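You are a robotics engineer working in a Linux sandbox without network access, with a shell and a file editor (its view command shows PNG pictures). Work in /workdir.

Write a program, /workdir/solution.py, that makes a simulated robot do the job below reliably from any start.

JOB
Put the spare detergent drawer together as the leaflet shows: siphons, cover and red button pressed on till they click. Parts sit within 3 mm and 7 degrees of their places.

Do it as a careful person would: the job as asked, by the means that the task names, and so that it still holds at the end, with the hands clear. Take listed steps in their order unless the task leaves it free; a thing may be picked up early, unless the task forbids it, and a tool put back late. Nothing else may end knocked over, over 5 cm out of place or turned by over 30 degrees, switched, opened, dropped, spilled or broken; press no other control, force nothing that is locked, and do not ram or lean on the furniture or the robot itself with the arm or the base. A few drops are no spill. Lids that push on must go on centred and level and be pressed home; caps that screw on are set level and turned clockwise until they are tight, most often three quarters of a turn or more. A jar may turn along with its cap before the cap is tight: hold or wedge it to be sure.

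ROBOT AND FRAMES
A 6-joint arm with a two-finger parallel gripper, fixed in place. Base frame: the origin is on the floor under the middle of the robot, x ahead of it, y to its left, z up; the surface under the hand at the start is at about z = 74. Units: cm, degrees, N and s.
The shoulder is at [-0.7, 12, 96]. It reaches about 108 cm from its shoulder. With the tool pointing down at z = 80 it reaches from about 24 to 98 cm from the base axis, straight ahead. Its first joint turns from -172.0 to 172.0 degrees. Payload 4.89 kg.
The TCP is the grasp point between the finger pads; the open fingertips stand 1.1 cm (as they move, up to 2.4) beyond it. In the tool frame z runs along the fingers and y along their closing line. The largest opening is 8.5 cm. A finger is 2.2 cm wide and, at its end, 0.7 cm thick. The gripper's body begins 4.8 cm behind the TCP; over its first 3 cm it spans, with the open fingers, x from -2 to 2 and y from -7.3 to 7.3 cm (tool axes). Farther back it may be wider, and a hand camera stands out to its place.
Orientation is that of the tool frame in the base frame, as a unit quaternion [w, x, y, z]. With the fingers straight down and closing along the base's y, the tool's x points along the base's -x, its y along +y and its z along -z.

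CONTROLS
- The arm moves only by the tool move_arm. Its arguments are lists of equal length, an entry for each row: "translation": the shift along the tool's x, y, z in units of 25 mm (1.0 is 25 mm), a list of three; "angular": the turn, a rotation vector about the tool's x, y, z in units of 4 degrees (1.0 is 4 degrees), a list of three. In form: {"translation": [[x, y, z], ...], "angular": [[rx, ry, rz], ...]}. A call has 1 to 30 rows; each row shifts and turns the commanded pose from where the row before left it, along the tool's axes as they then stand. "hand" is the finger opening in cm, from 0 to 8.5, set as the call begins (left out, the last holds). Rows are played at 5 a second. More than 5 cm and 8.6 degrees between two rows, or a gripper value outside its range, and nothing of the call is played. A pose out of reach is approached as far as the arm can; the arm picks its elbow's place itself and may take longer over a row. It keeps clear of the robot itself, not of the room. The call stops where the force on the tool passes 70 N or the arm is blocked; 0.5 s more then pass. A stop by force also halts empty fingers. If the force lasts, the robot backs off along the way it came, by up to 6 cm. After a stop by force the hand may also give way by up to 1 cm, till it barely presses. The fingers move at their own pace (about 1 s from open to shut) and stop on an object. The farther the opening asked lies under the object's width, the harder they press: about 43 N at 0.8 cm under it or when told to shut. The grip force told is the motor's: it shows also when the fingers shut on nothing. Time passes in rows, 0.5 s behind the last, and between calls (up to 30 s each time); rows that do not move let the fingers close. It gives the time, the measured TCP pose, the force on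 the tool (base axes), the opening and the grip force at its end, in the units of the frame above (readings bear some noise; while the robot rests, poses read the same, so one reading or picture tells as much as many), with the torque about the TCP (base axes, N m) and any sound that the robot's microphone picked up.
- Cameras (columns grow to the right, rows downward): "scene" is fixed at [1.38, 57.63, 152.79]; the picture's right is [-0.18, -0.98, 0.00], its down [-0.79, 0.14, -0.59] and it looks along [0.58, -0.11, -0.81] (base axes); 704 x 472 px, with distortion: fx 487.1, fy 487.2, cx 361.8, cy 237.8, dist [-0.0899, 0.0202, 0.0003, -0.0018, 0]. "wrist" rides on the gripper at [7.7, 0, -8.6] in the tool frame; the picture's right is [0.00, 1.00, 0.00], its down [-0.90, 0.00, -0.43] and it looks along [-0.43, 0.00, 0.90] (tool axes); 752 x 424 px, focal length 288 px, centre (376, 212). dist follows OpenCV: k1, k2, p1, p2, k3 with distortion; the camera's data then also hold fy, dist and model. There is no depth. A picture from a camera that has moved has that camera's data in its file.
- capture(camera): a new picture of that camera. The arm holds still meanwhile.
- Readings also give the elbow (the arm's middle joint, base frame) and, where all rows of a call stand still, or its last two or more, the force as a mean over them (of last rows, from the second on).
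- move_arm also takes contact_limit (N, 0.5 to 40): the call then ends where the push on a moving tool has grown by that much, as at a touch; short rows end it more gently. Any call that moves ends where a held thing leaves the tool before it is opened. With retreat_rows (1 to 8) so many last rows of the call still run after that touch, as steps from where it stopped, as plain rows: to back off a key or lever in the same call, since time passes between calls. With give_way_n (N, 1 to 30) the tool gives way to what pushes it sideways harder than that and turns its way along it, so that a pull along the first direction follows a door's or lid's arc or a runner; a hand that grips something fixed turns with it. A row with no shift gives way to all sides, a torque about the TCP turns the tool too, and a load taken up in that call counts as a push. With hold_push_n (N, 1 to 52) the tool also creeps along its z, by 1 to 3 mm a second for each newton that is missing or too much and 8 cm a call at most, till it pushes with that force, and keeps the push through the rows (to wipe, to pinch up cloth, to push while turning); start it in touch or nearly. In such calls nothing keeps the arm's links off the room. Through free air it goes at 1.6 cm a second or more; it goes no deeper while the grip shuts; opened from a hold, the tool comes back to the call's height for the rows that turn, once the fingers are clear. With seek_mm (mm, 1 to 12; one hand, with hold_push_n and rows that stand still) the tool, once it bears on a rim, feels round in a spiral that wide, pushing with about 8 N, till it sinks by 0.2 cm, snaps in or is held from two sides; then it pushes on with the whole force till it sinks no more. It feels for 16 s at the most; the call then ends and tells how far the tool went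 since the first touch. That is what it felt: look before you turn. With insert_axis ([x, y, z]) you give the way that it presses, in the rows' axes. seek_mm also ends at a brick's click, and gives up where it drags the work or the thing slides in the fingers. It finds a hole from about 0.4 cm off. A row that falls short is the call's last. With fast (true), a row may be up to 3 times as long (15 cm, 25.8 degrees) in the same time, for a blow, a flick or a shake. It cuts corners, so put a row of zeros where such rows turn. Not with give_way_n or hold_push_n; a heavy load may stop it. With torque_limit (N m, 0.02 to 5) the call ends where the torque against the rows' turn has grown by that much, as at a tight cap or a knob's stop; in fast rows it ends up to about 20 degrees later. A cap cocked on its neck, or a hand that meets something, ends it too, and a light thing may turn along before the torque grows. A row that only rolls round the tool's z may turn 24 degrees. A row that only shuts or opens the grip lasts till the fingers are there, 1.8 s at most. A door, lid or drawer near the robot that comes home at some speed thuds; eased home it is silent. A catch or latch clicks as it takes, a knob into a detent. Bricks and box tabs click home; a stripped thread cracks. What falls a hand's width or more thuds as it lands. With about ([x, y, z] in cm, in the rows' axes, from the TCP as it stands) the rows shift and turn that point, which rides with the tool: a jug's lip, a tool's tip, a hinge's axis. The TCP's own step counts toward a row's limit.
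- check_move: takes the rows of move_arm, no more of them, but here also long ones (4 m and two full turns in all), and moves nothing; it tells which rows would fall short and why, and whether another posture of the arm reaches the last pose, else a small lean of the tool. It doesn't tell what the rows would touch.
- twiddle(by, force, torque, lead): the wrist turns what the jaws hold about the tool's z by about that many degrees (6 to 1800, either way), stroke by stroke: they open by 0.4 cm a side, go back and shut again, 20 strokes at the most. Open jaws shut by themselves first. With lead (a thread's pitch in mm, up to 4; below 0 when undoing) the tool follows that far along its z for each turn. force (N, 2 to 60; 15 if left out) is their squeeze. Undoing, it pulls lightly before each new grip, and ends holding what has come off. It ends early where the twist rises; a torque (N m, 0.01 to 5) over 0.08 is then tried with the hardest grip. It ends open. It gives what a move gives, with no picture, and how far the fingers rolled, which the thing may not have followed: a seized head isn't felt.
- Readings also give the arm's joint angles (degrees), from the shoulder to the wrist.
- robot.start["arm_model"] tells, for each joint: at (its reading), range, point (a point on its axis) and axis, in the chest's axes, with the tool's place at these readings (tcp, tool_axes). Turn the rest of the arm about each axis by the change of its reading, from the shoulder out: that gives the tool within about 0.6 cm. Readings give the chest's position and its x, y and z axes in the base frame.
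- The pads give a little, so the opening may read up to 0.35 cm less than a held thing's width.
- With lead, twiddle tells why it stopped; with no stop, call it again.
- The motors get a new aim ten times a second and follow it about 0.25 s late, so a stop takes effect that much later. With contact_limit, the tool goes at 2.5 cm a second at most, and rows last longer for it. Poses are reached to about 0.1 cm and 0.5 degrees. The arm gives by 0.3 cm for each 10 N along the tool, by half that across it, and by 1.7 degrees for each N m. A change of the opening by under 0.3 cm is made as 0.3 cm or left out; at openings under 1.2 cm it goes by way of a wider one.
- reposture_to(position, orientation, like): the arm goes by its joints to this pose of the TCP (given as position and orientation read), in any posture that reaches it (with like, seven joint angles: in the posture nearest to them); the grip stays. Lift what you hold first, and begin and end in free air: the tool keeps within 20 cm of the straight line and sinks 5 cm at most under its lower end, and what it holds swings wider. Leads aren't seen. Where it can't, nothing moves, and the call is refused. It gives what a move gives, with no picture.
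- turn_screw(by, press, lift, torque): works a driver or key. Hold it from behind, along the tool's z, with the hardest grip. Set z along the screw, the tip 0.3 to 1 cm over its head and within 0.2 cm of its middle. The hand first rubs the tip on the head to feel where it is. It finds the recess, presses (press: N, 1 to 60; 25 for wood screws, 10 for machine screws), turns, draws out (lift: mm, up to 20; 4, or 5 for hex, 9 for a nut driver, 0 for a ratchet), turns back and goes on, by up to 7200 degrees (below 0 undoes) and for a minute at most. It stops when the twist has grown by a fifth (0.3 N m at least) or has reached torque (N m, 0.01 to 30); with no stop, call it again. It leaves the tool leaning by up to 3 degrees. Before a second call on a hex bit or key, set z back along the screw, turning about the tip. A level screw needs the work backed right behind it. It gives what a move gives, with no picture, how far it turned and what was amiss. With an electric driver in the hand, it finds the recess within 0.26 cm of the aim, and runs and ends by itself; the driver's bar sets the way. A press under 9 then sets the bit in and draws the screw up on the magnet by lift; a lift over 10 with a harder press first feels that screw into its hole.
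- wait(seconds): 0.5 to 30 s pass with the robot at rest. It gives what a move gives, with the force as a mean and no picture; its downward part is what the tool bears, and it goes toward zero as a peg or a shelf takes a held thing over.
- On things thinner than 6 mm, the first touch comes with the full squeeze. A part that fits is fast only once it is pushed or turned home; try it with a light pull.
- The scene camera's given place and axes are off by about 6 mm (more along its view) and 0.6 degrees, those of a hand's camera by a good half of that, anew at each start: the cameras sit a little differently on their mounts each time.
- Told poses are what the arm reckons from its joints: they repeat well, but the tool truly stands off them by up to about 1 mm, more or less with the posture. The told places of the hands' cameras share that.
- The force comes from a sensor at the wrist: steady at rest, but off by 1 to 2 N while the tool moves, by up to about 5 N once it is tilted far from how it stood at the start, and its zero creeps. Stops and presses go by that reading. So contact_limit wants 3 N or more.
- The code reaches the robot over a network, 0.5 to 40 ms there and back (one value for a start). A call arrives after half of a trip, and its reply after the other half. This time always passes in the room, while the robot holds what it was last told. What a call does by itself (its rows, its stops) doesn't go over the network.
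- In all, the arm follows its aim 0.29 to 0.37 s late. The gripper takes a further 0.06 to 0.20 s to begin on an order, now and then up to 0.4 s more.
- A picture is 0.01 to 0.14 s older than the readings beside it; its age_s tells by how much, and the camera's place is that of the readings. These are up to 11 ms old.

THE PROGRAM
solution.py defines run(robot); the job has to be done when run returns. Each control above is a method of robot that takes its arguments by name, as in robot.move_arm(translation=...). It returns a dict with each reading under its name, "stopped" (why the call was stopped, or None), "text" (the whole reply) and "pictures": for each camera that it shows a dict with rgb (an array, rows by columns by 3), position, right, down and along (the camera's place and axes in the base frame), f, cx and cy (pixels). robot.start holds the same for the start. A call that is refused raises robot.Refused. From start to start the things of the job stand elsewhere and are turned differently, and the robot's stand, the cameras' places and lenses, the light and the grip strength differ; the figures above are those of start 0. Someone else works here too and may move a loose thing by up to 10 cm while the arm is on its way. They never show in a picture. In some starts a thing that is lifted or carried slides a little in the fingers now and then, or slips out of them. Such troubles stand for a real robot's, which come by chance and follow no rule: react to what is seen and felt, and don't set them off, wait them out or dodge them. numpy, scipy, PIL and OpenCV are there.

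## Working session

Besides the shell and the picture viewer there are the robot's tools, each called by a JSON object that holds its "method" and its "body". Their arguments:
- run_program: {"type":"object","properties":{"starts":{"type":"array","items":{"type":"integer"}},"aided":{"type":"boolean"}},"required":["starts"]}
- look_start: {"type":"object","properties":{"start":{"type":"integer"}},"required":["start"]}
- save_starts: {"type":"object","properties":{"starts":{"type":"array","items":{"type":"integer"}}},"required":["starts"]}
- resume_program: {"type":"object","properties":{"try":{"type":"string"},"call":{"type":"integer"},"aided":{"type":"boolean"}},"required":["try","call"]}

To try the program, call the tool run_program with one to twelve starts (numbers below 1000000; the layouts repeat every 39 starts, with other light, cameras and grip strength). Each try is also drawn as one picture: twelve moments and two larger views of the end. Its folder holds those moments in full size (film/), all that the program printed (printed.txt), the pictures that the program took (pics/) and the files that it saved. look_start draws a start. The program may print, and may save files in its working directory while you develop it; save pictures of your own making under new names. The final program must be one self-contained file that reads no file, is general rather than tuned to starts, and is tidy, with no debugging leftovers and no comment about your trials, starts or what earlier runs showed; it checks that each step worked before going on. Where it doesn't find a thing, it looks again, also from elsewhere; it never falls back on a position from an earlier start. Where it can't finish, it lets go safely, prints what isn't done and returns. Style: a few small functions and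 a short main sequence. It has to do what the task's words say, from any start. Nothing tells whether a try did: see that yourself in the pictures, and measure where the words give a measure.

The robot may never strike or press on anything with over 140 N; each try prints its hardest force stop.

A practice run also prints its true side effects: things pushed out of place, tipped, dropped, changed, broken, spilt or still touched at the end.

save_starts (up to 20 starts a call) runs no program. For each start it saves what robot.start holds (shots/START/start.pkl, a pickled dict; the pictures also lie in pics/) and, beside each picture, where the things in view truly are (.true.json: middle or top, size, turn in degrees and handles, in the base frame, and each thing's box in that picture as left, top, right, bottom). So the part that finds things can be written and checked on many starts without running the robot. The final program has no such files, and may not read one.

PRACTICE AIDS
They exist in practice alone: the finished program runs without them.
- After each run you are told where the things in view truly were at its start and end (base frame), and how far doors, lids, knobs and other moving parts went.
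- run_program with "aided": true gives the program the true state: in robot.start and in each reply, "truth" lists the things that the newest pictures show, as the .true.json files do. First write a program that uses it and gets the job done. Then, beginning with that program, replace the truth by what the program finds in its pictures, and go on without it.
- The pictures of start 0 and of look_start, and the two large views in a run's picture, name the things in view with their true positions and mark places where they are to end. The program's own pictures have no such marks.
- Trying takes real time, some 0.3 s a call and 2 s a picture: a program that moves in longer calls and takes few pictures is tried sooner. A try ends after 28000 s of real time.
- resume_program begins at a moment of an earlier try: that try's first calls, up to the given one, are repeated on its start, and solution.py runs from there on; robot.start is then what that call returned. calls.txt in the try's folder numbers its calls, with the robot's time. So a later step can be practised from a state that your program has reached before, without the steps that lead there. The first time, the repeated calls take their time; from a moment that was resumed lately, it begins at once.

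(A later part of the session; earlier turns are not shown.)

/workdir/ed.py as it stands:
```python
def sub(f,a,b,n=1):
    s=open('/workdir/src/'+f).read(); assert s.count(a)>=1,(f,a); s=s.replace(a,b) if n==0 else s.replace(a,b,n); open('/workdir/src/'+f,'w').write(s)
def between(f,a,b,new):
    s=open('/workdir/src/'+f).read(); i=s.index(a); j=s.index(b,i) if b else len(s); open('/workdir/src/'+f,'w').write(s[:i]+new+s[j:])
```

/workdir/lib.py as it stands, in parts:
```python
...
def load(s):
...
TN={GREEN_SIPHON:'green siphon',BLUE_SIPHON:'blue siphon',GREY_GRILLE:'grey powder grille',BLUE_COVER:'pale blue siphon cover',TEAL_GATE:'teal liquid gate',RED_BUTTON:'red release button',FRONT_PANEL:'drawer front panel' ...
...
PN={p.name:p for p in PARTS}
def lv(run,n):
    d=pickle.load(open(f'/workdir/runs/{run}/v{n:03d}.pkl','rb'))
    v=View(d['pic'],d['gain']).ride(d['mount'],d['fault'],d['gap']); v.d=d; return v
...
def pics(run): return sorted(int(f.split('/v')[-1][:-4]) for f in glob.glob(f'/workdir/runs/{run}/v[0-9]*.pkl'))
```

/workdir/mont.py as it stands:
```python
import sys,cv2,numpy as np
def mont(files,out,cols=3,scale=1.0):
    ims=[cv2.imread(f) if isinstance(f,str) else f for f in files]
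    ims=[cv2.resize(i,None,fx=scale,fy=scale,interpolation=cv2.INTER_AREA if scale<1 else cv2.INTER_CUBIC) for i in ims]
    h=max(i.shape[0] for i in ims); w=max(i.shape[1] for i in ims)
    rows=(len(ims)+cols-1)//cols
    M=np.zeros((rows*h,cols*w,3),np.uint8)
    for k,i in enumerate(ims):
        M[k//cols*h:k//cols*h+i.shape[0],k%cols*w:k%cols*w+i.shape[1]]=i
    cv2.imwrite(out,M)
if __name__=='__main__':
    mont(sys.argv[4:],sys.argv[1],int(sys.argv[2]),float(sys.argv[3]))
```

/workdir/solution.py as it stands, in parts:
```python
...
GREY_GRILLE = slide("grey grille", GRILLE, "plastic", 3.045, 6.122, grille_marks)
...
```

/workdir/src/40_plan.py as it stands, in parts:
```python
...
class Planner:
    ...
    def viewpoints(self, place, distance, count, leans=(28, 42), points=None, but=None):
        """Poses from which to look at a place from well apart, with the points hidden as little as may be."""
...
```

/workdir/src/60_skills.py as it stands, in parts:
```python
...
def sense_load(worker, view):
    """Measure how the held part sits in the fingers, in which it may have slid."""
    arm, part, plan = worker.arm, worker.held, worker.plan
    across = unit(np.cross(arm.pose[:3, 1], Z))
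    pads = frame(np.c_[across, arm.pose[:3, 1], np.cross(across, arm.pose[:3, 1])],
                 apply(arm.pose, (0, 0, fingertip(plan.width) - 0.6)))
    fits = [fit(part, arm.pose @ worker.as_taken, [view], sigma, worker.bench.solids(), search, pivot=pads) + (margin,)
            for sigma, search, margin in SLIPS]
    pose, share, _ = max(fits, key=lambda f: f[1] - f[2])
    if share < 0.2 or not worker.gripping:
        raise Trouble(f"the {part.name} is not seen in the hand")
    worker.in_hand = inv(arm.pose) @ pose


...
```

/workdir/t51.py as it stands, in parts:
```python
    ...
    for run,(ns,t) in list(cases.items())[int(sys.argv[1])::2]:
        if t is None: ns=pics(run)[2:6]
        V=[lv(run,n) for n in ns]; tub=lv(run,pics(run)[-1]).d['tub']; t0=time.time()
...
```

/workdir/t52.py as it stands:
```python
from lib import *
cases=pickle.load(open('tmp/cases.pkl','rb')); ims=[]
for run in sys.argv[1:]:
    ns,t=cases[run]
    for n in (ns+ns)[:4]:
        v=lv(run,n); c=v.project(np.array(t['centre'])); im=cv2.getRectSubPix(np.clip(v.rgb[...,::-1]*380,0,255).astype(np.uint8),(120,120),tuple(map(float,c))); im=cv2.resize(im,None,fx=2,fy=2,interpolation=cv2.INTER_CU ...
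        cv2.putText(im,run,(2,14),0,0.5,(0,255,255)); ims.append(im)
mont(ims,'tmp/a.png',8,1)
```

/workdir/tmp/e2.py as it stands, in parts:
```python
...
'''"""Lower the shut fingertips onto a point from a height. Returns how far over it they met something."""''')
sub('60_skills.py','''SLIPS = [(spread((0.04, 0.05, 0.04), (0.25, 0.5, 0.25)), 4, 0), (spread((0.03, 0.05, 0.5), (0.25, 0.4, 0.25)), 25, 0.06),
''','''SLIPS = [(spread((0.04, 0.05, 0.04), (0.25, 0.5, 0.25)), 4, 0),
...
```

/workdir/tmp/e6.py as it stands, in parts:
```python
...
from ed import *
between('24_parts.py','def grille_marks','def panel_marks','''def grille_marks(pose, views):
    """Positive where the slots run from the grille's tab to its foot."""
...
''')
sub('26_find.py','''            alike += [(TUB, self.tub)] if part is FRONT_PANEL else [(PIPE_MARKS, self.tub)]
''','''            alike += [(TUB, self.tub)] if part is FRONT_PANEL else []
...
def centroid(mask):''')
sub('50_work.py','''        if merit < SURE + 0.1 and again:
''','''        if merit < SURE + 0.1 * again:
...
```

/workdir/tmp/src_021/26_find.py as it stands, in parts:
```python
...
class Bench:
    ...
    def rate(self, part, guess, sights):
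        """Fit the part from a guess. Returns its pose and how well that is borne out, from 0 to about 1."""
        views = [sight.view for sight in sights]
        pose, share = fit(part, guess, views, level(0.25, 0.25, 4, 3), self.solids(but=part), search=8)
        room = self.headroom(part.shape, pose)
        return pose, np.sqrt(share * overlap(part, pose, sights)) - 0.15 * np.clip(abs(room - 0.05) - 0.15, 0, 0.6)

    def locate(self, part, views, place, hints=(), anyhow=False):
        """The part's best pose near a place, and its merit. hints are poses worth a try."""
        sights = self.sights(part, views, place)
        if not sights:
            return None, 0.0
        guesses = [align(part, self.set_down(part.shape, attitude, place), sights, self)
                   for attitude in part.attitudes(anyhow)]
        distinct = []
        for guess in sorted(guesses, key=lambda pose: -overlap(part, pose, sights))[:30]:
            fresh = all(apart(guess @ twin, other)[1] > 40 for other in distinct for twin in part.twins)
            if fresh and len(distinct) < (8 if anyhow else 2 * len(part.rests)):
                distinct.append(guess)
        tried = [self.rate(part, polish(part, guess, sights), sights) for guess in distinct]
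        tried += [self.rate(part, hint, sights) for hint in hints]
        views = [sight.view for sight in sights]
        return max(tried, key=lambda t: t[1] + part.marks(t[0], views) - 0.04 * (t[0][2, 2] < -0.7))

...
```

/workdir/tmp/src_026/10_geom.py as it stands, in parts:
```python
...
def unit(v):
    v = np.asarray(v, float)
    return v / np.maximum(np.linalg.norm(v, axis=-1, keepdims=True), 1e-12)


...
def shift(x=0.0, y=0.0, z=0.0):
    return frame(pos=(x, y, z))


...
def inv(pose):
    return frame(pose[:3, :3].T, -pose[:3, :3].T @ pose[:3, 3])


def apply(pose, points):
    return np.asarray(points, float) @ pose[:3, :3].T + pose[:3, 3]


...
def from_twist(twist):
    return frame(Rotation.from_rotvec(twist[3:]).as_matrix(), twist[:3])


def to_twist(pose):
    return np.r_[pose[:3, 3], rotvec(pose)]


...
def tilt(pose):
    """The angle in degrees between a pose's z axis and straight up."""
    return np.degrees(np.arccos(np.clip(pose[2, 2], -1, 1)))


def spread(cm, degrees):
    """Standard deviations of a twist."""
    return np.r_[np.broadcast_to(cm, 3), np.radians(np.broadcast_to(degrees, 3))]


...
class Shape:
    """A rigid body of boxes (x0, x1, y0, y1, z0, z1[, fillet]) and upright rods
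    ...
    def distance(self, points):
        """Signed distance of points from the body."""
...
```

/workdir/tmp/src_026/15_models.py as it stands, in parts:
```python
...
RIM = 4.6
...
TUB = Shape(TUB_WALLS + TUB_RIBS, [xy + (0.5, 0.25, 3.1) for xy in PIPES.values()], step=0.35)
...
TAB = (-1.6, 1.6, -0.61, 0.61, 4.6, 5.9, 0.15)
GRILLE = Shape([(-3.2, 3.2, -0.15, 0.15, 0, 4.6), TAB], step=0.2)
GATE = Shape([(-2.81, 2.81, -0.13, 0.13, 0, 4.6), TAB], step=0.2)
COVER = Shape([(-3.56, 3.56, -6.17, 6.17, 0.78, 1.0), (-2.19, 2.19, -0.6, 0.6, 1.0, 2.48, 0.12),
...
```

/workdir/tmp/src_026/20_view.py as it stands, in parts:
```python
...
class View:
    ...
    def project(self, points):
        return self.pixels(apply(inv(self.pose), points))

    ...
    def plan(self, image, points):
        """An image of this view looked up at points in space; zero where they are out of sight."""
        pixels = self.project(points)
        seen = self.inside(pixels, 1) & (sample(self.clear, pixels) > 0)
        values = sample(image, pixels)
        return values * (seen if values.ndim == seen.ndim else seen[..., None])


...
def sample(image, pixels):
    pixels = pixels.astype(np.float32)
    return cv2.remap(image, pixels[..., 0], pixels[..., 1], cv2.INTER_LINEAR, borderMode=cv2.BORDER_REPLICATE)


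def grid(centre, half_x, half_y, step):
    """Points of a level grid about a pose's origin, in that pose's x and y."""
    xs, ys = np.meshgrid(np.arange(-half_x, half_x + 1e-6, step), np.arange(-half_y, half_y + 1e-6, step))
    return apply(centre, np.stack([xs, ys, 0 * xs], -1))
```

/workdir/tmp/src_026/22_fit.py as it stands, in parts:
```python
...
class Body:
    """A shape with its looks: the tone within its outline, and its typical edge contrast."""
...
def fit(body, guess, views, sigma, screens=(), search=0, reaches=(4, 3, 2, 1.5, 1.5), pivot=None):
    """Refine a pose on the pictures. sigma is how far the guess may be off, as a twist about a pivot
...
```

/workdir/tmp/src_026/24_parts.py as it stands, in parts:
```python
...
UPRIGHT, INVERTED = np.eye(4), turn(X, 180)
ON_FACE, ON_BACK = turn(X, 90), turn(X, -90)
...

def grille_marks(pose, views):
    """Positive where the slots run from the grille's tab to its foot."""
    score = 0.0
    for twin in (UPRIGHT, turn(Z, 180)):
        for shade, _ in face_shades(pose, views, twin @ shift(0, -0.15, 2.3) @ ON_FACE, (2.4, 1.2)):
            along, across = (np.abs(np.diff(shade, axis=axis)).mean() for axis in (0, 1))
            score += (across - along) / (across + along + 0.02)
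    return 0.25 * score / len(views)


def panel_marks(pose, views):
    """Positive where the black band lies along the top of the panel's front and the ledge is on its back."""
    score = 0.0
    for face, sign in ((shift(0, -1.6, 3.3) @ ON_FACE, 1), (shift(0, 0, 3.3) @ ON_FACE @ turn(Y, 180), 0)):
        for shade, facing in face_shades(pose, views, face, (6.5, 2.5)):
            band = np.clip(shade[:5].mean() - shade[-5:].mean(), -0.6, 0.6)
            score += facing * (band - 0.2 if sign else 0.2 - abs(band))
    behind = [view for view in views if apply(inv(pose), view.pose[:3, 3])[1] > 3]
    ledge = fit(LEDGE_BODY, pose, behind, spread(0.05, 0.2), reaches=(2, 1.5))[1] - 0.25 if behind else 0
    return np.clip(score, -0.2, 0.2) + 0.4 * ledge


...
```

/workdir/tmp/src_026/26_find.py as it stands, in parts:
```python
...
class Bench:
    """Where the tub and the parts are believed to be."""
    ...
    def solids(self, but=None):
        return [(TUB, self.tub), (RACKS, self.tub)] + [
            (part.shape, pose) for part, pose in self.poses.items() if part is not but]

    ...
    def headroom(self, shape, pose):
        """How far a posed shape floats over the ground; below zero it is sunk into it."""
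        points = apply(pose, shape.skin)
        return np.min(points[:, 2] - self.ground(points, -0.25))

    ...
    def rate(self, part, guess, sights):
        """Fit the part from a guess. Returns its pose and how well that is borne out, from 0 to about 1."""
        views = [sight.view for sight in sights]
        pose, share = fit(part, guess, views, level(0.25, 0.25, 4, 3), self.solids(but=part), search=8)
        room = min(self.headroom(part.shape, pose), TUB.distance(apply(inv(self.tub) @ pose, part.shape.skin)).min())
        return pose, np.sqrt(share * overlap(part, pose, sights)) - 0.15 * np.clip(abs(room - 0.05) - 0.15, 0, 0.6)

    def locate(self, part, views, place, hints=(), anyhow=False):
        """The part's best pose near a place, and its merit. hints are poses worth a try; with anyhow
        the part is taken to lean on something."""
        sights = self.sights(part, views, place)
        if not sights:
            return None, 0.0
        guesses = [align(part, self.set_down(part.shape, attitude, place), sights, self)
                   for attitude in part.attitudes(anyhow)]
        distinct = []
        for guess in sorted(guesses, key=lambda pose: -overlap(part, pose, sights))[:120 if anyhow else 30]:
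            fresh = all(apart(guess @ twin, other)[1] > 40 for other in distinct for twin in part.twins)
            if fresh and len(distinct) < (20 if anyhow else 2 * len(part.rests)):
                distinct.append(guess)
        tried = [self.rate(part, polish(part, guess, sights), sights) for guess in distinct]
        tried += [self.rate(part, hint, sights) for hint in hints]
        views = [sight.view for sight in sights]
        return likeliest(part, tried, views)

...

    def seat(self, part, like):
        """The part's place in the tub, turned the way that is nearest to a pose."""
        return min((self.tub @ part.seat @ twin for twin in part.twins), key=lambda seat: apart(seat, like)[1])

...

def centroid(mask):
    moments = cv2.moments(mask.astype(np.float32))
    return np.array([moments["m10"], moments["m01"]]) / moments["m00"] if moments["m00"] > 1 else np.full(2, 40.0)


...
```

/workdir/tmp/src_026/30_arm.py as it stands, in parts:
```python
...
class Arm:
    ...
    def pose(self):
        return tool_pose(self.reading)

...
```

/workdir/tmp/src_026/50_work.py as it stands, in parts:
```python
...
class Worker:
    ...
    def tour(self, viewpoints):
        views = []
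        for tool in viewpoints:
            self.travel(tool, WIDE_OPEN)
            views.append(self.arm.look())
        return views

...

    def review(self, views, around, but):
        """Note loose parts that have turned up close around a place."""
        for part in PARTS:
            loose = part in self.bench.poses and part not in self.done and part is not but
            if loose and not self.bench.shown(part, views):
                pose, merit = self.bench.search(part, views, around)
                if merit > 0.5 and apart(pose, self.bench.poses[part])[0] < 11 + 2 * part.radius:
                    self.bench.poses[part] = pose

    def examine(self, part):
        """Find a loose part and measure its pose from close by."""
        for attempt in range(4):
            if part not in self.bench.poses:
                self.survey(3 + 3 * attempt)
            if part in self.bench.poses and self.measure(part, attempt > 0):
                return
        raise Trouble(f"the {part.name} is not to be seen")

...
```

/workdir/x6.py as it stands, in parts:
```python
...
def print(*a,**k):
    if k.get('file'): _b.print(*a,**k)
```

{"method": "run_program", "body": {"starts": [0,1,3,6,8,14,11,5,16,19,21,136], "aided": true}}

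```text
start 0: the program ran to its end; ended at 302 s after 141 calls; force stops 0; side effects: none; picture: runs/028_start0/film.png
truly, at the start (base frame, cm): teal liquid gate middle [42.5, 71.5, 78.0], turned -45.0 degrees; grey powder grille middle [68.0, 26.9, 78.0], turned -45.0 degrees; yellow gel insert middle [40.7, 64.1, 78.0], turned -138.0 degrees; drawer front panel middle [29.5, 48.6, 77.9], turned -168.0 degrees; blue siphon middle [43.5, 59.0, 77.0], turned -45.0 degrees; green siphon middle [48.6, 32.1, 74.9], turned 5.0 degrees; pale blue siphon cover middle [67.3, 39.7, 76.3], turned 63.0 degrees; red release button middle [81.0, 41.7, 76.3], turned -73.0 degrees; detergent drawer tub middle [56.5, 50.9, 77.4], turned -45.0 degrees; drawer work board middle [54.8, 49.1, 75.1], turned -45.0 degrees; drawer leaflet middle [73.4, 69.2, 87.3], turned -50.0 degrees
truly, at the end (base frame, cm): teal liquid gate middle [42.5, 71.5, 78.0], turned -45.0 degrees; grey powder grille middle [62.4, 52.8, 80.1], turned -54.0 degrees; yellow gel insert middle [40.7, 64.1, 78.0], turned -138.0 degrees; drawer front panel middle [29.5, 48.6, 77.9], turned -168.0 degrees; blue siphon middle [54.0, 44.1, 77.5], turned -120.0 degrees; green siphon middle [58.3, 48.4, 77.5], turned -13.0 degrees; pale blue siphon cover middle [67.3, 39.7, 76.3], turned 63.0 degrees; detergent drawer tub middle [56.5, 50.8, 77.4], turned -45.0 degrees; drawer work board middle [54.8, 49.1, 75.1], turned -45.0 degrees; drawer leaflet middle [73.4, 69.2, 87.3], turned -50.0 degrees

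start 1: the program ran to its end; ended at 446 s after 200 calls; force stops 0; side effects: none; picture: runs/028_start1/film.png
truly, at the start (base frame, cm): teal liquid gate middle [49.6, 57.3, 78.0], turned -45.0 degrees; grey powder grille middle [75.0, 12.8, 78.0], turned -45.0 degrees; yellow gel insert middle [57.9, 48.3, 78.0], turned 108.0 degrees; drawer front panel middle [37.5, 33.6, 77.3], turned 129.0 degrees; blue siphon middle [48.4, 46.9, 76.0], turned -176.0 degrees; green siphon middle [64.8, 15.7, 76.0], turned 19.0 degrees; pale blue siphon cover middle [69.9, 24.0, 76.3], turned 123.0 degrees; red release button middle [80.8, 20.2, 76.3], turned -162.0 degrees
truly, at the end (base frame, cm): teal liquid gate middle [49.6, 57.3, 78.0], turned -45.0 degrees; grey powder grille middle [66.8, 37.1, 80.0], turned -21.0 degrees; yellow gel insert middle [55.8, 52.3, 78.0], turned 111.0 degrees; drawer front panel middle [37.5, 33.6, 77.3], turned 129.0 degrees; blue siphon middle [61.1, 30.0, 77.5], turned -151.0 degrees; green siphon middle [65.4, 34.3, 77.5], turned -165.0 degrees; pale blue siphon cover middle [69.9, 24.0, 76.3], turned 123.0 degrees; red release button middle [80.8, 20.2, 76.3], turned -162.0 degrees; detergent drawer tub middle [63.6, 36.7, 77.4], turned -45.0 degrees; drawer work board middle [61.9, 35.0, 75.1], turned -45.0 degrees; drawer leaflet middle [82.5, 52.7, 87.3], turned -40.0 degrees

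start 3: the program ran to its end; ended at 403 s after 181 calls; force stops 0; side effects: none; picture: runs/028_start3/film.png
truly, at the start (base frame, cm): teal liquid gate middle [56.6, 57.4, 78.0], turned -45.0 degrees; grey powder grille middle [82.1, 12.8, 78.0], turned -45.0 degrees; yellow gel insert middle [64.8, 51.4, 78.0], turned 82.0 degrees; drawer front panel middle [43.1, 36.1, 78.0], turned 87.0 degrees; blue siphon middle [62.7, 43.5, 76.0], turned -77.0 degrees; green siphon middle [76.4, 14.9, 76.0], turned -56.0 degrees; pale blue siphon cover middle [83.8, 26.5, 76.3], turned -45.0 degrees; red release button middle [87.0, 15.4, 76.3], turned 49.0 degrees
truly, at the end (base frame, cm): teal liquid gate middle [56.6, 57.4, 78.0], turned -45.0 degrees; grey powder grille middle [70.2, 34.2, 80.1], turned -27.0 degrees; yellow gel insert middle [64.8, 51.4, 78.0], turned 82.0 degrees; drawer front panel middle [43.1, 36.1, 78.0], turned 87.0 degrees; blue siphon middle [68.1, 30.0, 77.5], turned -61.0 degrees; green siphon middle [72.4, 34.3, 77.5], turned -163.0 degrees; pale blue siphon cover middle [83.8, 26.6, 76.3], turned -45.0 degrees; red release button middle [87.0, 15.4, 76.3], turned 49.0 degrees; detergent drawer tub middle [70.6, 36.7, 77.4], turned -45.0 degrees; drawer work board middle [68.9, 35.0, 75.1], turned -45.0 degrees; drawer leaflet middle [86.7, 55.0, 87.3], turned -41.0 degrees

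start 6: the program ran to its end; ended at 423 s after 179 calls; force stops 0; side effects: none; picture: runs/028_start6/film.png
truly, at the start (base frame, cm): teal liquid gate middle [53.1, 75.0, 78.0], turned -45.0 degrees; grey powder grille middle [78.5, 30.5, 78.0], turned -45.0 degrees; yellow gel insert middle [60.6, 71.3, 78.0], turned 5.0 degrees; drawer front panel middle [50.8, 54.2, 78.4], turned -138.0 degrees; blue siphon middle [50.8, 61.9, 76.0], turned 146.0 degrees; green siphon middle [67.0, 25.1, 74.9], turned 77.0 degrees; pale blue siphon cover middle [80.2, 44.2, 76.3], turned -45.0 degrees; red release button middle [87.3, 41.8, 76.3], turned 51.0 degrees
truly, at the end (base frame, cm): teal liquid gate middle [53.1, 75.0, 78.0], turned -45.0 degrees; grey powder grille middle [72.3, 55.6, 79.8], turned -126.0 degrees; yellow gel insert middle [60.6, 71.3, 78.0], turned 5.0 degrees; drawer front panel middle [50.8, 54.2, 78.4], turned -138.0 degrees; blue siphon middle [64.6, 47.7, 77.5], turned -28.0 degrees; green siphon middle [68.9, 52.0, 77.5], turned 30.0 degrees; pale blue siphon cover middle [80.2, 44.2, 76.3], turned -45.0 degrees; red release button middle [87.3, 41.8, 76.3], turned 51.0 degrees; detergent drawer tub middle [67.1, 54.4, 77.4], turned -45.0 degrees; drawer work board middle [65.4, 52.7, 75.1], turned -45.0 degrees; drawer leaflet middle [83.9, 73.4, 87.3], turned -46.0 degrees

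start 8: the program ran to its end; ended at 417 s after 183 calls; force stops 0; side effects: none; picture: runs/028_start8/film.png
truly, at the start (base frame, cm): teal liquid gate middle [49.6, 64.4, 78.0], turned -45.0 degrees; grey powder grille middle [75.0, 19.9, 78.0], turned -45.0 degrees; yellow gel insert middle [48.4, 57.3, 78.0], turned 133.0 degrees; drawer front panel middle [36.6, 41.1, 75.2], turned 148.0 degrees; blue siphon middle [52.9, 52.6, 76.0], turned -76.0 degrees; green siphon middle [62.2, 18.4, 74.9], turned -8.0 degrees; pale blue siphon cover middle [79.8, 31.7, 76.3], turned -9.0 degrees; red release button middle [91.6, 29.8, 76.3], turned 157.0 degrees; detergent drawer tub middle [63.6, 43.8, 77.4], turned -45.0 degrees; drawer work board middle [61.9, 42.1, 75.1], turned -45.0 degrees
truly, at the end (base frame, cm): grey powder grille middle [69.0, 45.3, 79.4], turned 97.0 degrees; yellow gel insert middle [42.6, 61.3, 78.0], turned 135.0 degrees; drawer front panel middle [36.6, 41.1, 75.2], turned 148.0 degrees; blue siphon middle [61.1, 37.0, 77.5], turned 165.0 degrees; green siphon middle [65.4, 41.3, 77.5], turned 113.0 degrees; pale blue siphon cover middle [79.8, 31.7, 76.3], turned -9.0 degrees; red release button middle [91.6, 29.8, 76.3], turned 157.0 degrees; detergent drawer tub middle [63.6, 43.8, 77.4], turned -45.0 degrees; drawer work board middle [61.9, 42.1, 75.1], turned -45.0 degrees; drawer leaflet middle [80.0, 62.4, 87.3], turned -44.0 degrees

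start 14: the program ran to its end; ended at 362 s after 163 calls; force stops 0; side effects: none; picture: runs/028_start14/film.png
truly, at the start (base frame, cm): teal liquid gate middle [56.6, 57.3, 78.0], turned -45.0 degrees; grey powder grille middle [82.1, 12.8, 78.0], turned -45.0 degrees; yellow gel insert middle [64.1, 53.2, 78.0], turned -31.0 degrees; drawer front panel middle [44.8, 31.2, 75.3], turned 167.0 degrees; blue siphon middle [55.8, 48.0, 76.0], turned -143.0 degrees; green siphon middle [56.1, 22.1, 74.9], turned -89.0 degrees; pale blue siphon cover middle [89.3, 24.4, 76.3], turned -58.0 degrees; red release button middle [74.3, 21.7, 76.3], turned -126.0 degrees
truly, at the end (base frame, cm): teal liquid gate middle [56.6, 57.3, 78.0], turned -45.0 degrees; grey powder grille middle [73.4, 34.9, 79.5], turned -43.0 degrees; yellow gel insert middle [64.1, 53.2, 78.0], turned -31.0 degrees; drawer front panel middle [44.8, 31.2, 75.3], turned 167.0 degrees; blue siphon middle [68.1, 30.0, 77.5], turned 61.0 degrees; green siphon middle [72.4, 34.3, 77.5], turned -135.0 degrees; pale blue siphon cover middle [89.3, 24.4, 76.3], turned -58.0 degrees; red release button middle [74.3, 21.7, 76.3], turned -126.0 degrees; detergent drawer tub middle [70.7, 36.7, 77.4], turned -45.0 degrees; drawer work board middle [68.9, 35.0, 75.1], turned -45.0 degrees; drawer leaflet middle [90.6, 53.5, 87.3], turned -44.0 degrees

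start 11: the program ran to its end; ended at 458 s after 199 calls; force stops 0; side effects: none; picture: runs/028_start11/film.png
truly, at the start (base frame, cm): teal liquid gate middle [49.6, 64.4, 78.0], turned -45.0 degrees; grey powder grille middle [75.0, 19.9, 78.0], turned -45.0 degrees; yellow gel insert middle [49.9, 52.5, 78.0], turned -174.0 degrees; drawer front panel middle [42.0, 50.5, 78.4], turned -45.0 degrees; blue siphon middle [53.8, 72.8, 74.9], turned 115.0 degrees; green siphon middle [66.1, 14.5, 74.9], turned -155.0 degrees; pale blue siphon cover middle [75.3, 36.0, 76.3], turned 130.0 degrees; red release button middle [88.0, 34.2, 76.3], turned 36.0 degrees
truly, at the end (base frame, cm): teal liquid gate middle [49.6, 64.4, 78.0], turned -45.0 degrees; grey powder grille middle [66.5, 42.1, 79.6], turned -5.0 degrees; yellow gel insert middle [49.9, 52.5, 78.0], turned -174.0 degrees; drawer front panel middle [42.0, 50.5, 78.4], turned -45.0 degrees; blue siphon middle [61.2, 37.1, 77.5], turned -14.0 degrees; green siphon middle [65.5, 41.4, 77.5], turned -107.0 degrees; pale blue siphon cover middle [75.3, 36.0, 76.3], turned 130.0 degrees; red release button middle [88.0, 34.2, 76.3], turned 36.0 degrees; detergent drawer tub middle [63.7, 43.8, 77.4], turned -45.0 degrees; drawer work board middle [61.9, 42.1, 75.1], turned -45.0 degrees; drawer leaflet middle [78.8, 62.4, 87.3], turned -46.0 degrees

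start 5: the program ran to its end; ended at 454 s after 201 calls; force stops 0; side effects: none; picture: runs/028_start5/film.png
truly, at the start (base frame, cm): teal liquid gate middle [42.5, 71.5, 78.0], turned -45.0 degrees; grey powder grille middle [68.0, 26.9, 78.0], turned -45.0 degrees; yellow gel insert middle [41.9, 63.1, 78.0], turned -59.0 degrees; drawer front panel middle [34.9, 57.6, 78.4], turned -45.0 degrees; blue siphon middle [53.5, 62.9, 76.0], turned 110.0 degrees; green siphon middle [52.6, 30.7, 75.5], turned -99.0 degrees; pale blue siphon cover middle [65.0, 39.5, 76.3], turned 151.0 degrees; red release button middle [76.1, 32.2, 76.3], turned 8.0 degrees; detergent drawer tub middle [56.5, 50.9, 77.4], turned -45.0 degrees; drawer work board middle [54.8, 49.1, 75.1], turned -45.0 degrees
truly, at the end (base frame, cm): teal liquid gate middle [42.5, 71.5, 78.0], turned -45.0 degrees; grey powder grille middle [60.9, 51.2, 79.7], turned -45.0 degrees; yellow gel insert middle [41.9, 63.1, 78.0], turned -59.0 degrees; drawer front panel middle [35.0, 57.6, 78.4], turned -45.0 degrees; blue siphon middle [54.0, 44.1, 77.5], turned -162.0 degrees; green siphon middle [58.3, 48.4, 77.5], turned 8.0 degrees; pale blue siphon cover middle [65.0, 39.5, 76.3], turned 151.0 degrees; red release button middle [76.1, 32.2, 76.3], turned 8.0 degrees; detergent drawer tub middle [56.5, 50.9, 77.4], turned -45.0 degrees; drawer work board middle [54.8, 49.1, 75.1], turned -45.0 degrees; drawer leaflet middle [75.2, 66.9, 87.3], turned -49.0 degrees

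start 16: the program ran to its end; ended at 437 s after 182 calls; force stops 0; side effects: none; picture: runs/028_start16/film.png
truly, at the start (base frame, cm): teal liquid gate middle [56.6, 64.4, 78.0], turned -45.0 degrees; grey powder grille middle [82.1, 19.9, 78.0], turned -45.0 degrees; yellow gel insert middle [62.0, 56.8, 78.0], turned -33.0 degrees; drawer front panel middle [57.3, 38.5, 78.4], turned -37.0 degrees; blue siphon middle [61.1, 65.2, 76.0], turned 65.0 degrees; green siphon middle [67.9, 19.3, 74.9], turned -52.0 degrees; pale blue siphon cover middle [85.9, 36.6, 76.3], turned 40.0 degrees; red release button middle [93.9, 28.1, 76.3], turned 121.0 degrees; drawer work board middle [68.9, 42.1, 75.1], turned -45.0 degrees; detergent drawer tub middle [70.7, 43.8, 77.4], turned -45.0 degrees
truly, at the end (base frame, cm): teal liquid gate middle [56.6, 64.4, 78.0], turned -45.0 degrees; grey powder grille middle [73.3, 42.2, 79.5], turned -52.0 degrees; yellow gel insert middle [62.0, 56.8, 78.0], turned -33.0 degrees; drawer front panel middle [57.3, 38.5, 78.4], turned -37.0 degrees; blue siphon middle [68.2, 37.0, 77.5], turned -121.0 degrees; green siphon middle [72.5, 41.3, 77.5], turned 60.0 degrees; pale blue siphon cover middle [85.9, 36.6, 76.3], turned 40.0 degrees; red release button middle [93.9, 28.1, 76.3], turned 122.0 degrees; detergent drawer tub middle [70.7, 43.8, 77.4], turned -45.0 degrees; drawer work board middle [68.9, 42.1, 75.1], turned -45.0 degrees; drawer leaflet middle [89.7, 60.6, 87.3], turned -41.0 degrees

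start 19: the program ran to its end; ended at 354 s after 155 calls; force stops 0; side effects: none; picture: runs/028_start19/film.png
truly, at the start (base frame, cm): teal liquid gate middle [46.0, 68.0, 78.0], turned -45.0 degrees; grey powder grille middle [71.5, 23.4, 78.0], turned -45.0 degrees; yellow gel insert middle [54.5, 60.5, 78.0], turned -145.0 degrees; drawer front panel middle [31.4, 49.5, 78.0], turned -10.0 degrees; blue siphon middle [41.2, 58.6, 76.0], turned 128.0 degrees; green siphon middle [55.2, 24.5, 74.9], turned -79.0 degrees; pale blue siphon cover middle [72.3, 37.1, 76.3], turned 122.0 degrees; red release button middle [81.2, 33.4, 76.3], turned -78.0 degrees; detergent drawer tub middle [60.1, 47.3, 77.4], turned -45.0 degrees; drawer work board middle [58.3, 45.6, 75.1], turned -45.0 degrees
truly, at the end (base frame, cm): teal liquid gate middle [46.0, 68.0, 78.0], turned -45.0 degrees; grey powder grille middle [68.3, 40.6, 77.0], turned -23.0 degrees; yellow gel insert middle [54.5, 60.5, 78.0], turned -145.0 degrees; drawer front panel middle [31.4, 49.5, 78.0], turned -10.0 degrees; blue siphon middle [57.5, 40.6, 77.5], turned 165.0 degrees; green siphon middle [61.8, 44.9, 77.5], turned -135.0 degrees; pale blue siphon cover middle [72.4, 37.1, 76.3], turned 122.0 degrees; red release button middle [81.2, 33.4, 76.3], turned -78.0 degrees; detergent drawer tub middle [60.0, 47.3, 77.4], turned -45.0 degrees; drawer work board middle [58.3, 45.6, 75.1], turned -45.0 degrees; drawer leaflet middle [80.6, 58.4, 87.3], turned -45.0 degrees

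start 21: the program ran to its end; ended at 410 s after 182 calls; force stops 0; side effects: none; picture: runs/028_start21/film.png
truly, at the start (base frame, cm): teal liquid gate middle [46.0, 60.9, 78.0], turned -45.0 degrees; grey powder grille middle [71.5, 16.4, 78.0], turned -45.0 degrees; yellow gel insert middle [52.3, 55.2, 78.0], turned -45.0 degrees; drawer front panel middle [26.0, 45.3, 75.2], turned -43.0 degrees; blue siphon middle [47.7, 44.3, 76.0], turned 23.0 degrees; green siphon middle [52.0, 27.7, 76.0], turned -109.0 degrees; pale blue siphon cover middle [73.1, 27.3, 76.3], turned -28.0 degrees; red release button middle [85.9, 18.1, 75.0], turned -134.0 degrees
truly, at the end (base frame, cm): teal liquid gate middle [46.0, 60.9, 78.0], turned -45.0 degrees; grey powder grille middle [63.0, 38.6, 79.7], turned -30.0 degrees; yellow gel insert middle [52.3, 55.2, 78.0], turned -45.0 degrees; drawer front panel middle [26.0, 45.3, 75.2], turned -43.0 degrees; blue siphon middle [57.5, 33.5, 77.5], turned -107.0 degrees; green siphon middle [61.8, 37.8, 77.5], turned -164.0 degrees; pale blue siphon cover middle [73.1, 27.3, 76.3], turned -28.0 degrees; red release button middle [85.9, 18.1, 75.0], turned -134.0 degrees; detergent drawer tub middle [60.0, 40.3, 77.4], turned -45.0 degrees; drawer work board middle [58.3, 38.6, 75.1], turned -45.0 degrees; drawer leaflet middle [74.8, 60.3, 87.3], turned -48.0 degrees

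start 136: the program ran to its end; ended at 358 s after 161 calls; force stops 0; side effects: none; picture: runs/028_start136/film.png
truly, at the start (base frame, cm): teal liquid gate middle [46.0, 68.0, 78.0], turned -45.0 degrees; grey powder grille middle [71.5, 23.4, 78.0], turned -45.0 degrees; yellow gel insert middle [54.5, 60.5, 78.0], turned -145.0 degrees; drawer front panel middle [31.4, 49.5, 78.0], turned -10.0 degrees; blue siphon middle [41.2, 58.6, 76.0], turned 128.0 degrees; green siphon middle [55.2, 24.5, 74.9], turned -79.0 degrees; pale blue siphon cover middle [72.3, 37.1, 76.3], turned 122.0 degrees; red release button middle [81.2, 33.4, 76.3], turned -78.0 degrees
truly, at the end (base frame, cm): teal liquid gate middle [46.0, 68.0, 78.0], turned -45.0 degrees; grey powder grille middle [69.2, 54.1, 77.0], turned -5.0 degrees; yellow gel insert middle [54.5, 60.5, 78.0], turned -145.0 degrees; drawer front panel middle [31.4, 49.5, 78.0], turned -10.0 degrees; blue siphon middle [57.5, 40.6, 77.5], turned 164.0 degrees; green siphon middle [61.8, 44.9, 77.5], turned -135.0 degrees; pale blue siphon cover middle [72.3, 37.1, 76.3], turned 122.0 degrees; red release button middle [81.2, 33.4, 76.3], turned -78.0 degrees; detergent drawer tub middle [60.0, 47.3, 77.4], turned -45.0 degrees; drawer work board middle [58.3, 45.6, 75.1], turned -45.0 degrees; drawer leaflet middle [80.6, 58.4, 87.3], turned -45.0 degrees
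```

```bash
cd /workdir && cp tmp/solution_026.py solution.py && python - <<'E'
from lib import *
cases=pickle.load(open('tmp/cases.pkl','rb')); pickle.dump(cases,open('tmp/cases_old.pkl','wb')); cases={}
for run in sorted(d.split('/')[-1] for d in glob.glob('runs/028*')):
    ns=pics(run)[-7:]; cases[run]=(ns,lv(run,ns[-1]).d['truth'][TN[GREY_GRILLE]])
pickle.dump(cases,open('tmp/cases.pkl','wb'))
E
sed -i 's/ns=pics(run)\[2:6\]/ns=pics(run)[2:7]/' t51.py
export OMP_NUM_THREADS=1 OPENBLAS_NUM_THREADS=1; python t51.py 0 > tmp/s1.txt 2>&1 & python t51.py 1 > tmp/s2.txt 2>&1; wait; sort tmp/s1.txt tmp/s2.txt | sed 's/np.float64//g'
sed -i 's/(ns+ns)\[:4\]/(ns+ns)[:7]/; s/,8,1)/,7,0.85)/' t52.py; python t52.py 028_start0 028_start1 028_start3 028_start6 028_start8
```

```text
021_start43 5 [0.094 0.079 0.07 ] None None 12s
027_start136 5 [0.083 0.078 0.075] None None 13s
028_start0 7 [1.44 1.44 1.44] ((0.25), 81) 84 17s
028_start1 7 [1.44 1.44 1.44] ((0.39), 84) 86 17s
028_start11 7 [0.289 0.236 0.168] ((1.09), 54) 55 17s
028_start136 7 [0.084 0.072 0.062] ((5.12), 86) 106 17s
028_start14 7 [0.164 0.158 0.149] ((0.13), 37) 61 16s
028_start16 7 [0.206 0.2   0.189] ((0.61), 42) 61 17s
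028_start19 7 [0.081 0.067 0.063] ((11.65), 19) 90 17s
028_start21 7 [0.141 0.114 0.089] ((4.04), 112) 58 17s
028_start3 7 [1.42  1.409 1.409] ((0.24), 85) 84 17s
028_start5 7 [0.231 0.15  0.141] ((0.34), 59) 59 17s
028_start6 7 [1.44 1.44 1.44] ((0.18), 91) 90 17s
028_start8 7 [0.51  0.402 0.38 ] ((0.38), 143) 145 17s
```

View /workdir/tmp/a.png

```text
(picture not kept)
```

```bash
cd /workdir && cat > t53.py <<'E'
from lib import *
import time
PTS=np.array([(x,0,z) for z in (-1.1,0,1.1) for x in np.arange(-2.8,2.9,0.4)],np.float32)
def stripes(tw,views,shades):
    rots=Rotation.from_rotvec(tw[:,3:]).as_matrix().astype(np.float32); score=0
    for view,shade in zip(views,shades):
        facing=(unit(view.pose[:3,3]-tw[:,:3])*rots[:,:,1]).sum(1)
        pts=(tw[:,:3]+0.13*np.sign(facing)[:,None]*rots[:,:,1])[:,None]+PTS@rots.transpose(0,2,1)
        s=sample(shade,view.project(pts)).reshape(len(tw),3,-1)
        bars,slots=s[...,::2],s[...,1::2]
        dip=np.minimum(bars[...,1:],bars[...,:-1])-slots
        like=np.clip(dip/(np.abs(np.diff(bars))+0.025),-0.3,1).mean((1,2))
        score=score+np.maximum(like+0.05,0)**2*np.clip(4*np.abs(facing)-0.8,0,1)
    return score/len(views)
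def hunt(views,tub,n=30):
    rng=np.random.default_rng(0)
    shades=[np.log(v.rgb.mean(2)+0.02)*v.clear for v in views]
    def best(tw,k): return tw[np.argsort(-stripes(tw,views,shades))[:k]]
    pool=np.vstack([best(np.c_[apply(tub,rng.uniform((-5,-6,2.5),(5,8,5.3),(30000,3))),Rotation.random(30000,rng).as_rotvec()],20) for _ in range(n)])
    for size in (1,1,1,1,1,.7,.7,.7,.5,.5,.3,.3):
        tr=pool[:,None]+size*spread(0.3,8)*rng.standard_normal((len(pool),50,6))*(np.arange(50)>0)[:,None]
        sc=stripes(tr.reshape(-1,6),views,shades).reshape(len(pool),50)
        pool=best(tr[np.arange(len(pool)),sc.argmax(1)],int(0.76*len(pool)))
    return pool,stripes(pool,views,shades)
def allcases():
    cases=pickle.load(open('tmp/cases.pkl','rb')); old=pickle.load(open('tmp/cases_old.pkl','rb'))
    cases.update({k:v for k,v in old.items() if len(v[0])==4 and k[2] in '35' or k in('024_start3','024_start4','024_start0')})
    cases['027_start136']=(None,None); cases['021_start43']=(None,None)
    for run,(ns,t) in cases.items():
        if t is None: ns=pics(run)[2:7]
        d=lv(run,pics(run)[-1] if t is None else ns[-1]).d
        V=[lv(run,n) for n in ns]
        for v in V: v.pose=v.told@d['fault']
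        b=Bench(d['tub']); b.poses={PN[k]:x for k,x in d['poses'].items() if k!='grey grille'} if t else {}
        yield run,V,b,t
if __name__=='__main__':
    out={}
    for k,(run,V,b,t) in enumerate(allcases()):
        if k%2!=int(sys.argv[1]): continue
        out[run]=hunt(V,b.tub)
    pickle.dump(out,open(f'tmp/t53_{sys.argv[1]}.pkl','wb'))
E
cat > t54.py <<'E'
from t53 import *
P={**pickle.load(open('tmp/t53_0.pkl','rb')),**pickle.load(open('tmp/t53_1.pkl','rb'))}
SL=Body(Shape([(-3.2, 3.2, -0.15, 0.15, 0, 4.6), TAB],step=0.2),contrast=0.04)
for k,(run,V,b,t) in enumerate(allcases()):
    if k%2!=int(sys.argv[1]): continue
    pool,sc=P[run]; t0=time.time(); res=[]; shades=[np.log(v.rgb.mean(2)+0.02)*v.clear for v in V]
    for tw in pool[:8]:
        for f in (UPRIGHT,INVERTED):
            g=from_twist(tw)@f@shift(z=-2.3)
            p,s=fit(SL,g,V,spread(0.4,6),b.solids(),search=12)
            p,s=fit(SL,p,V,spread(0.2,3),b.solids(),search=6)
            res.append((s,stripes(to_twist(p@shift(z=2.3))[None],V,shades)[0],p))
    res.sort(key=lambda r:-r[0]-r[1])
    e=lambda p: f"{np.linalg.norm(apply(p,GRILLE.middle)-t['centre']):.2f} {tilt(p):.0f}/{t['tilt']}" if t else '-'
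    near=min(res,key=lambda r:np.linalg.norm(apply(r[2],GRILLE.middle)-t['centre'])) if t else res[0]
    print(run,len(V),f'pool {sc[0]:.2f} | share {res[0][0]:.2f} stripes {res[0][1]:.2f}',e(res[0][2]),f'| nearest {near[0]:.2f} {near[1]:.2f}',e(near[2]),f'{time.time()-t0:.0f}s',flush=True)
E
export OMP_NUM_THREADS=1 OPENBLAS_NUM_THREADS=1; (python t53.py 0 & python t53.py 1; wait); python t54.py 0 > tmp/s1.txt 2>&1 & python t54.py 1 > tmp/s2.txt 2>&1; wait; sort tmp/s1.txt tmp/s2.txt
```

```text
021_start43 5 pool 0.06 | share 0.81 stripes 0.00 - | nearest 0.81 0.00 - 2s
023_start14 4 pool 0.33 | share 0.64 stripes 0.26 0.06 92/92 | nearest 0.64 0.26 0.06 92/92 2s
024_start0 4 pool 0.61 | share 0.74 stripes 0.53 0.17 96/96 | nearest 0.74 0.53 0.17 96/96 2s
024_start3 4 pool 0.29 | share 0.66 stripes 0.18 0.13 60/60 | nearest 0.65 0.18 0.13 60/60 2s
024_start4 4 pool 0.46 | share 0.60 stripes 0.43 0.13 94/94 | nearest 0.59 0.42 0.13 94/94 2s
025_start14 4 pool 0.61 | share 0.64 stripes 0.56 0.11 112/112 | nearest 0.64 0.56 0.11 112/112 2s
025_start3 4 pool 0.11 | share 0.44 stripes 0.00 4.03 115/61 | nearest 0.38 0.00 0.17 34/61 2s
025_start6 4 pool 0.13 | share 0.31 stripes 0.01 7.95 149/69 | nearest 0.22 0.00 1.41 70/69 2s
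027_start136 5 pool 0.06 | share 0.28 stripes 0.00 - | nearest 0.28 0.00 - 2s
028_start0 7 pool 1.10 | share 0.84 stripes 1.10 0.17 84/84 | nearest 0.84 1.10 0.17 84/84 4s
028_start1 7 pool 1.10 | share 0.59 stripes 1.10 0.10 86/86 | nearest 0.59 1.10 0.10 86/86 4s
028_start11 7 pool 0.21 | share 0.75 stripes 0.17 0.11 55/55 | nearest 0.75 0.17 0.11 55/55 4s
028_start136 7 pool 0.10 | share 0.76 stripes 0.00 7.64 178/106 | nearest 0.23 0.00 4.91 146/106 4s
028_start14 7 pool 0.12 | share 0.26 stripes 0.00 1.13 149/61 | nearest 0.18 0.00 0.17 33/61 4s
028_start16 7 pool 0.17 | share 0.73 stripes 0.14 0.10 62/61 | nearest 0.73 0.14 0.10 62/61 4s
028_start19 7 pool 0.06 | share 0.63 stripes 0.01 11.68 176/90 | nearest 0.29 0.00 8.90 94/90 4s
028_start21 7 pool 0.07 | share 0.81 stripes 0.01 5.39 174/58 | nearest 0.67 0.07 0.16 58/58 4s
028_start3 7 pool 1.08 | share 0.71 stripes 1.07 0.11 84/84 | nearest 0.71 1.07 0.11 84/84 4s
028_start5 7 pool 0.17 | share 0.61 stripes 0.16 0.02 59/59 | nearest 0.61 0.16 0.02 59/59 4s
028_start6 7 pool 1.10 | share 0.59 stripes 1.10 0.13 90/90 | nearest 0.59 1.10 0.12 90/90 4s
028_start8 7 pool 0.41 | share 0.73 stripes 0.34 0.10 145/145 | nearest 0.72 0.34 0.10 145/145 4s
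```

```bash
cd /workdir && cp tmp/src_022/{20_view,26_find,50_work}.py src/ && python - <<'E'
from ed import *
between('24_parts.py','def grille_marks','def panel_marks','''def stripes(twists, views):
    """How plainly the pictures show the grille's slots, for each of many poses of their middle, given as twists."""
    rots, score = Rotation.from_rotvec(twists[:, 3:]).as_matrix(), 0
    pattern = grid(ON_FACE, 2.8, 1.2, 0.4)[::3].reshape(-1, 3) @ rots.transpose(0, 2, 1)
    for view in views:
        facing = (unit(view.pose[:3, 3] - twists[:, :3]) * rots[:, :, 1]).sum(1)
        near_face = twists[:, :3] + 0.13 * np.sign(facing)[:, None] * rots[:, :, 1]
        shade = view.plan(view.rgb.max(2), near_face[:, None] + pattern).reshape(len(twists), 3, -1)
        bars, slots = shade[..., ::2], shade[..., 1::2]
        dips = (np.minimum(bars[..., 1:], bars[..., :-1]) - slots) / (np.abs(np.diff(bars)) + 0.025 * slots + 0.001)
        score += np.maximum(np.clip(dips, -0.3, 1).mean((1, 2)) + 0.05, 0) ** 2 * np.clip(4 * abs(facing) - 0.8, 0, 1)
    return score / len(views)


def grille_marks(pose, views):
    """Positive where the pictures show the grille's slots."""
    return min(0.1, stripes(to_twist(pose @ SLOTS)[None], views)[0])


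''')
sub('15_models.py','GATE = Shape','SLOTS = shift(z=2.3)\nGATE = Shape')
sub('26_find.py','        room = self.headroom(part.shape, pose)\n','        room = min(self.headroom(part.shape, pose), TUB.distance(apply(inv(self.tub) @ pose, part.shape.skin)).min())\n')
sub('26_find.py','''        """The part's best pose near a place, and its merit. hints are poses worth a try."""''','''        """The part's best pose near a place, and its merit. hints are poses worth a try; with anyhow
        the part is taken to lean on something."""''')
sub('26_find.py','''    def seat(self, part, like):''','''    def grille_in_tub(self, views):
        """The grille's pose if it lies in or on the tub, where only its slots tell it from the tub; or None."""
        guesses = [from_twist(twist) @ flip @ inv(SLOTS) for twist in find_slots(views, self.tub)
                   for flip in (UPRIGHT, INVERTED)]
        body, screens = Body(GRILLE, contrast=0.04), self.solids(but=GREY_GRILLE)
        found = [fit(body, guess, views, spread(0.4, 6), screens, search=12)[0] for guess in guesses]
        found = [fit(body, guess, views, spread(0.2, 3), screens, search=6) for guess in found]
        found = [(pose, share) for pose, share in found if share > 0.45 and grille_marks(pose, views) > 0.04]
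        return max(found, key=lambda f: f[1])[0] if found else None

    def seat(self, part, like):''')
sub('26_find.py','''def centroid(mask):''','''def find_slots(views, tub):
    """The poses about the tub's rim, as twists, at which the grille's slots show best. They are drawn at random,
    and the better ones are bettered in ever smaller steps."""
    rng = np.random.default_rng()

    def best(twists, count):
        return twists[np.argsort(-stripes(twists, views))[:count]]

    pool = np.vstack([best(np.c_[apply(tub, rng.uniform((-5, -6, 2.5), (5, 8, 5.3), (30000, 3))),
                                 Rotation.random(30000, rng).as_rotvec()], 20) for _ in range(30)])
    for size in np.linspace(1.1, 0.3, 14):
        steps = size * spread(0.3, 8) * rng.standard_normal((len(pool), 50, 6))
        trials = pool[:, None] + steps - steps[:, :1]
        scores = stripes(trials.reshape(-1, 6), views).reshape(len(pool), -1)
        pool = best(trials[np.arange(len(pool)), scores.argmax(1)], int(0.78 * len(pool)))
    return pool


def centroid(mask):''')
sub('50_work.py','''    def review(self''','''    def look_in_tub(self):
        """Look into the tub from all round for the grille, unless it is known to be elsewhere.
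        Returns whether it is there."""
        bench, known = self.bench, self.bench.poses.get(GREY_GRILLE)
        if known is not None and not TUB.near(apply(inv(bench.tub) @ known, GRILLE.middle), 2):
            return False
        views = self.tour(self.planner.viewpoints(apply(bench.tub, (2, 2, RIM)), 21, 7, (50, 40, 30)))
        pose = bench.grille_in_tub(views) if views else None
        if pose is not None:
            bench.poses[GREY_GRILLE] = pose
        return pose is not None

    def review(self''')
sub('50_work.py','''        for attempt in range(4):
            if part not in''','''        for attempt in range(4):
            if part is GREY_GRILLE and self.look_in_tub():
                return
            if part not in''')
sub('60_skills.py','if share < 0.2 or not worker.gripping','if share < 0.15 or not worker.gripping')
E
cat > t55.py <<'E'
from lib import *
import time
exec(open('t53.py').read().split("def allcases")[1].join(["def allcases",""]).split("if __name__")[0])
for k,(run,V,b,t) in enumerate(allcases()):
    if k%2!=int(sys.argv[1]): continue
    t0=time.time(); p=b.grille_in_tub(V)
    print(run,len(V),None if p is None else f"{np.linalg.norm(apply(p,GRILLE.middle)-t['centre']):.2f} {tilt(p):.0f}/{t['tilt']} marks {grille_marks(p,V):.2f}" if t else 'PHANTOM',f'{time.time()-t0:.0f}s',flush=True)
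E
export OMP_NUM_THREADS=1 OPENBLAS_NUM_THREADS=1; python t55.py 0 > tmp/s1.txt 2>&1 & python t55.py 1 > tmp/s2.txt 2>&1; wait; sort tmp/s1.txt tmp/s2.txt
```

```text
021_start43 5 None 28s
023_start14 4 0.06 92/92 marks 0.10 25s
024_start0 4 0.17 96/96 marks 0.10 25s
024_start3 4 0.13 60/60 marks 0.10 25s
024_start4 4 0.13 94/94 marks 0.10 24s
025_start14 4 0.11 112/112 marks 0.10 24s
025_start3 4 None 24s
025_start6 4 None 24s
027_start136 5 None 29s
028_start0 7 0.17 84/84 marks 0.10 41s
028_start1 7 0.10 86/86 marks 0.10 40s
028_start11 7 0.11 55/55 marks 0.10 40s
028_start136 7 None 40s
028_start14 7 0.08 61/61 marks 0.08 38s
028_start16 7 None 39s
028_start19 7 None 39s
028_start21 7 0.16 58/58 marks 0.06 42s
028_start3 7 0.11 84/84 marks 0.10 43s
028_start5 7 0.02 59/59 marks 0.10 40s
028_start6 7 0.13 91/90 marks 0.10 43s
028_start8 7 0.10 145/145 marks 0.10 46s
```

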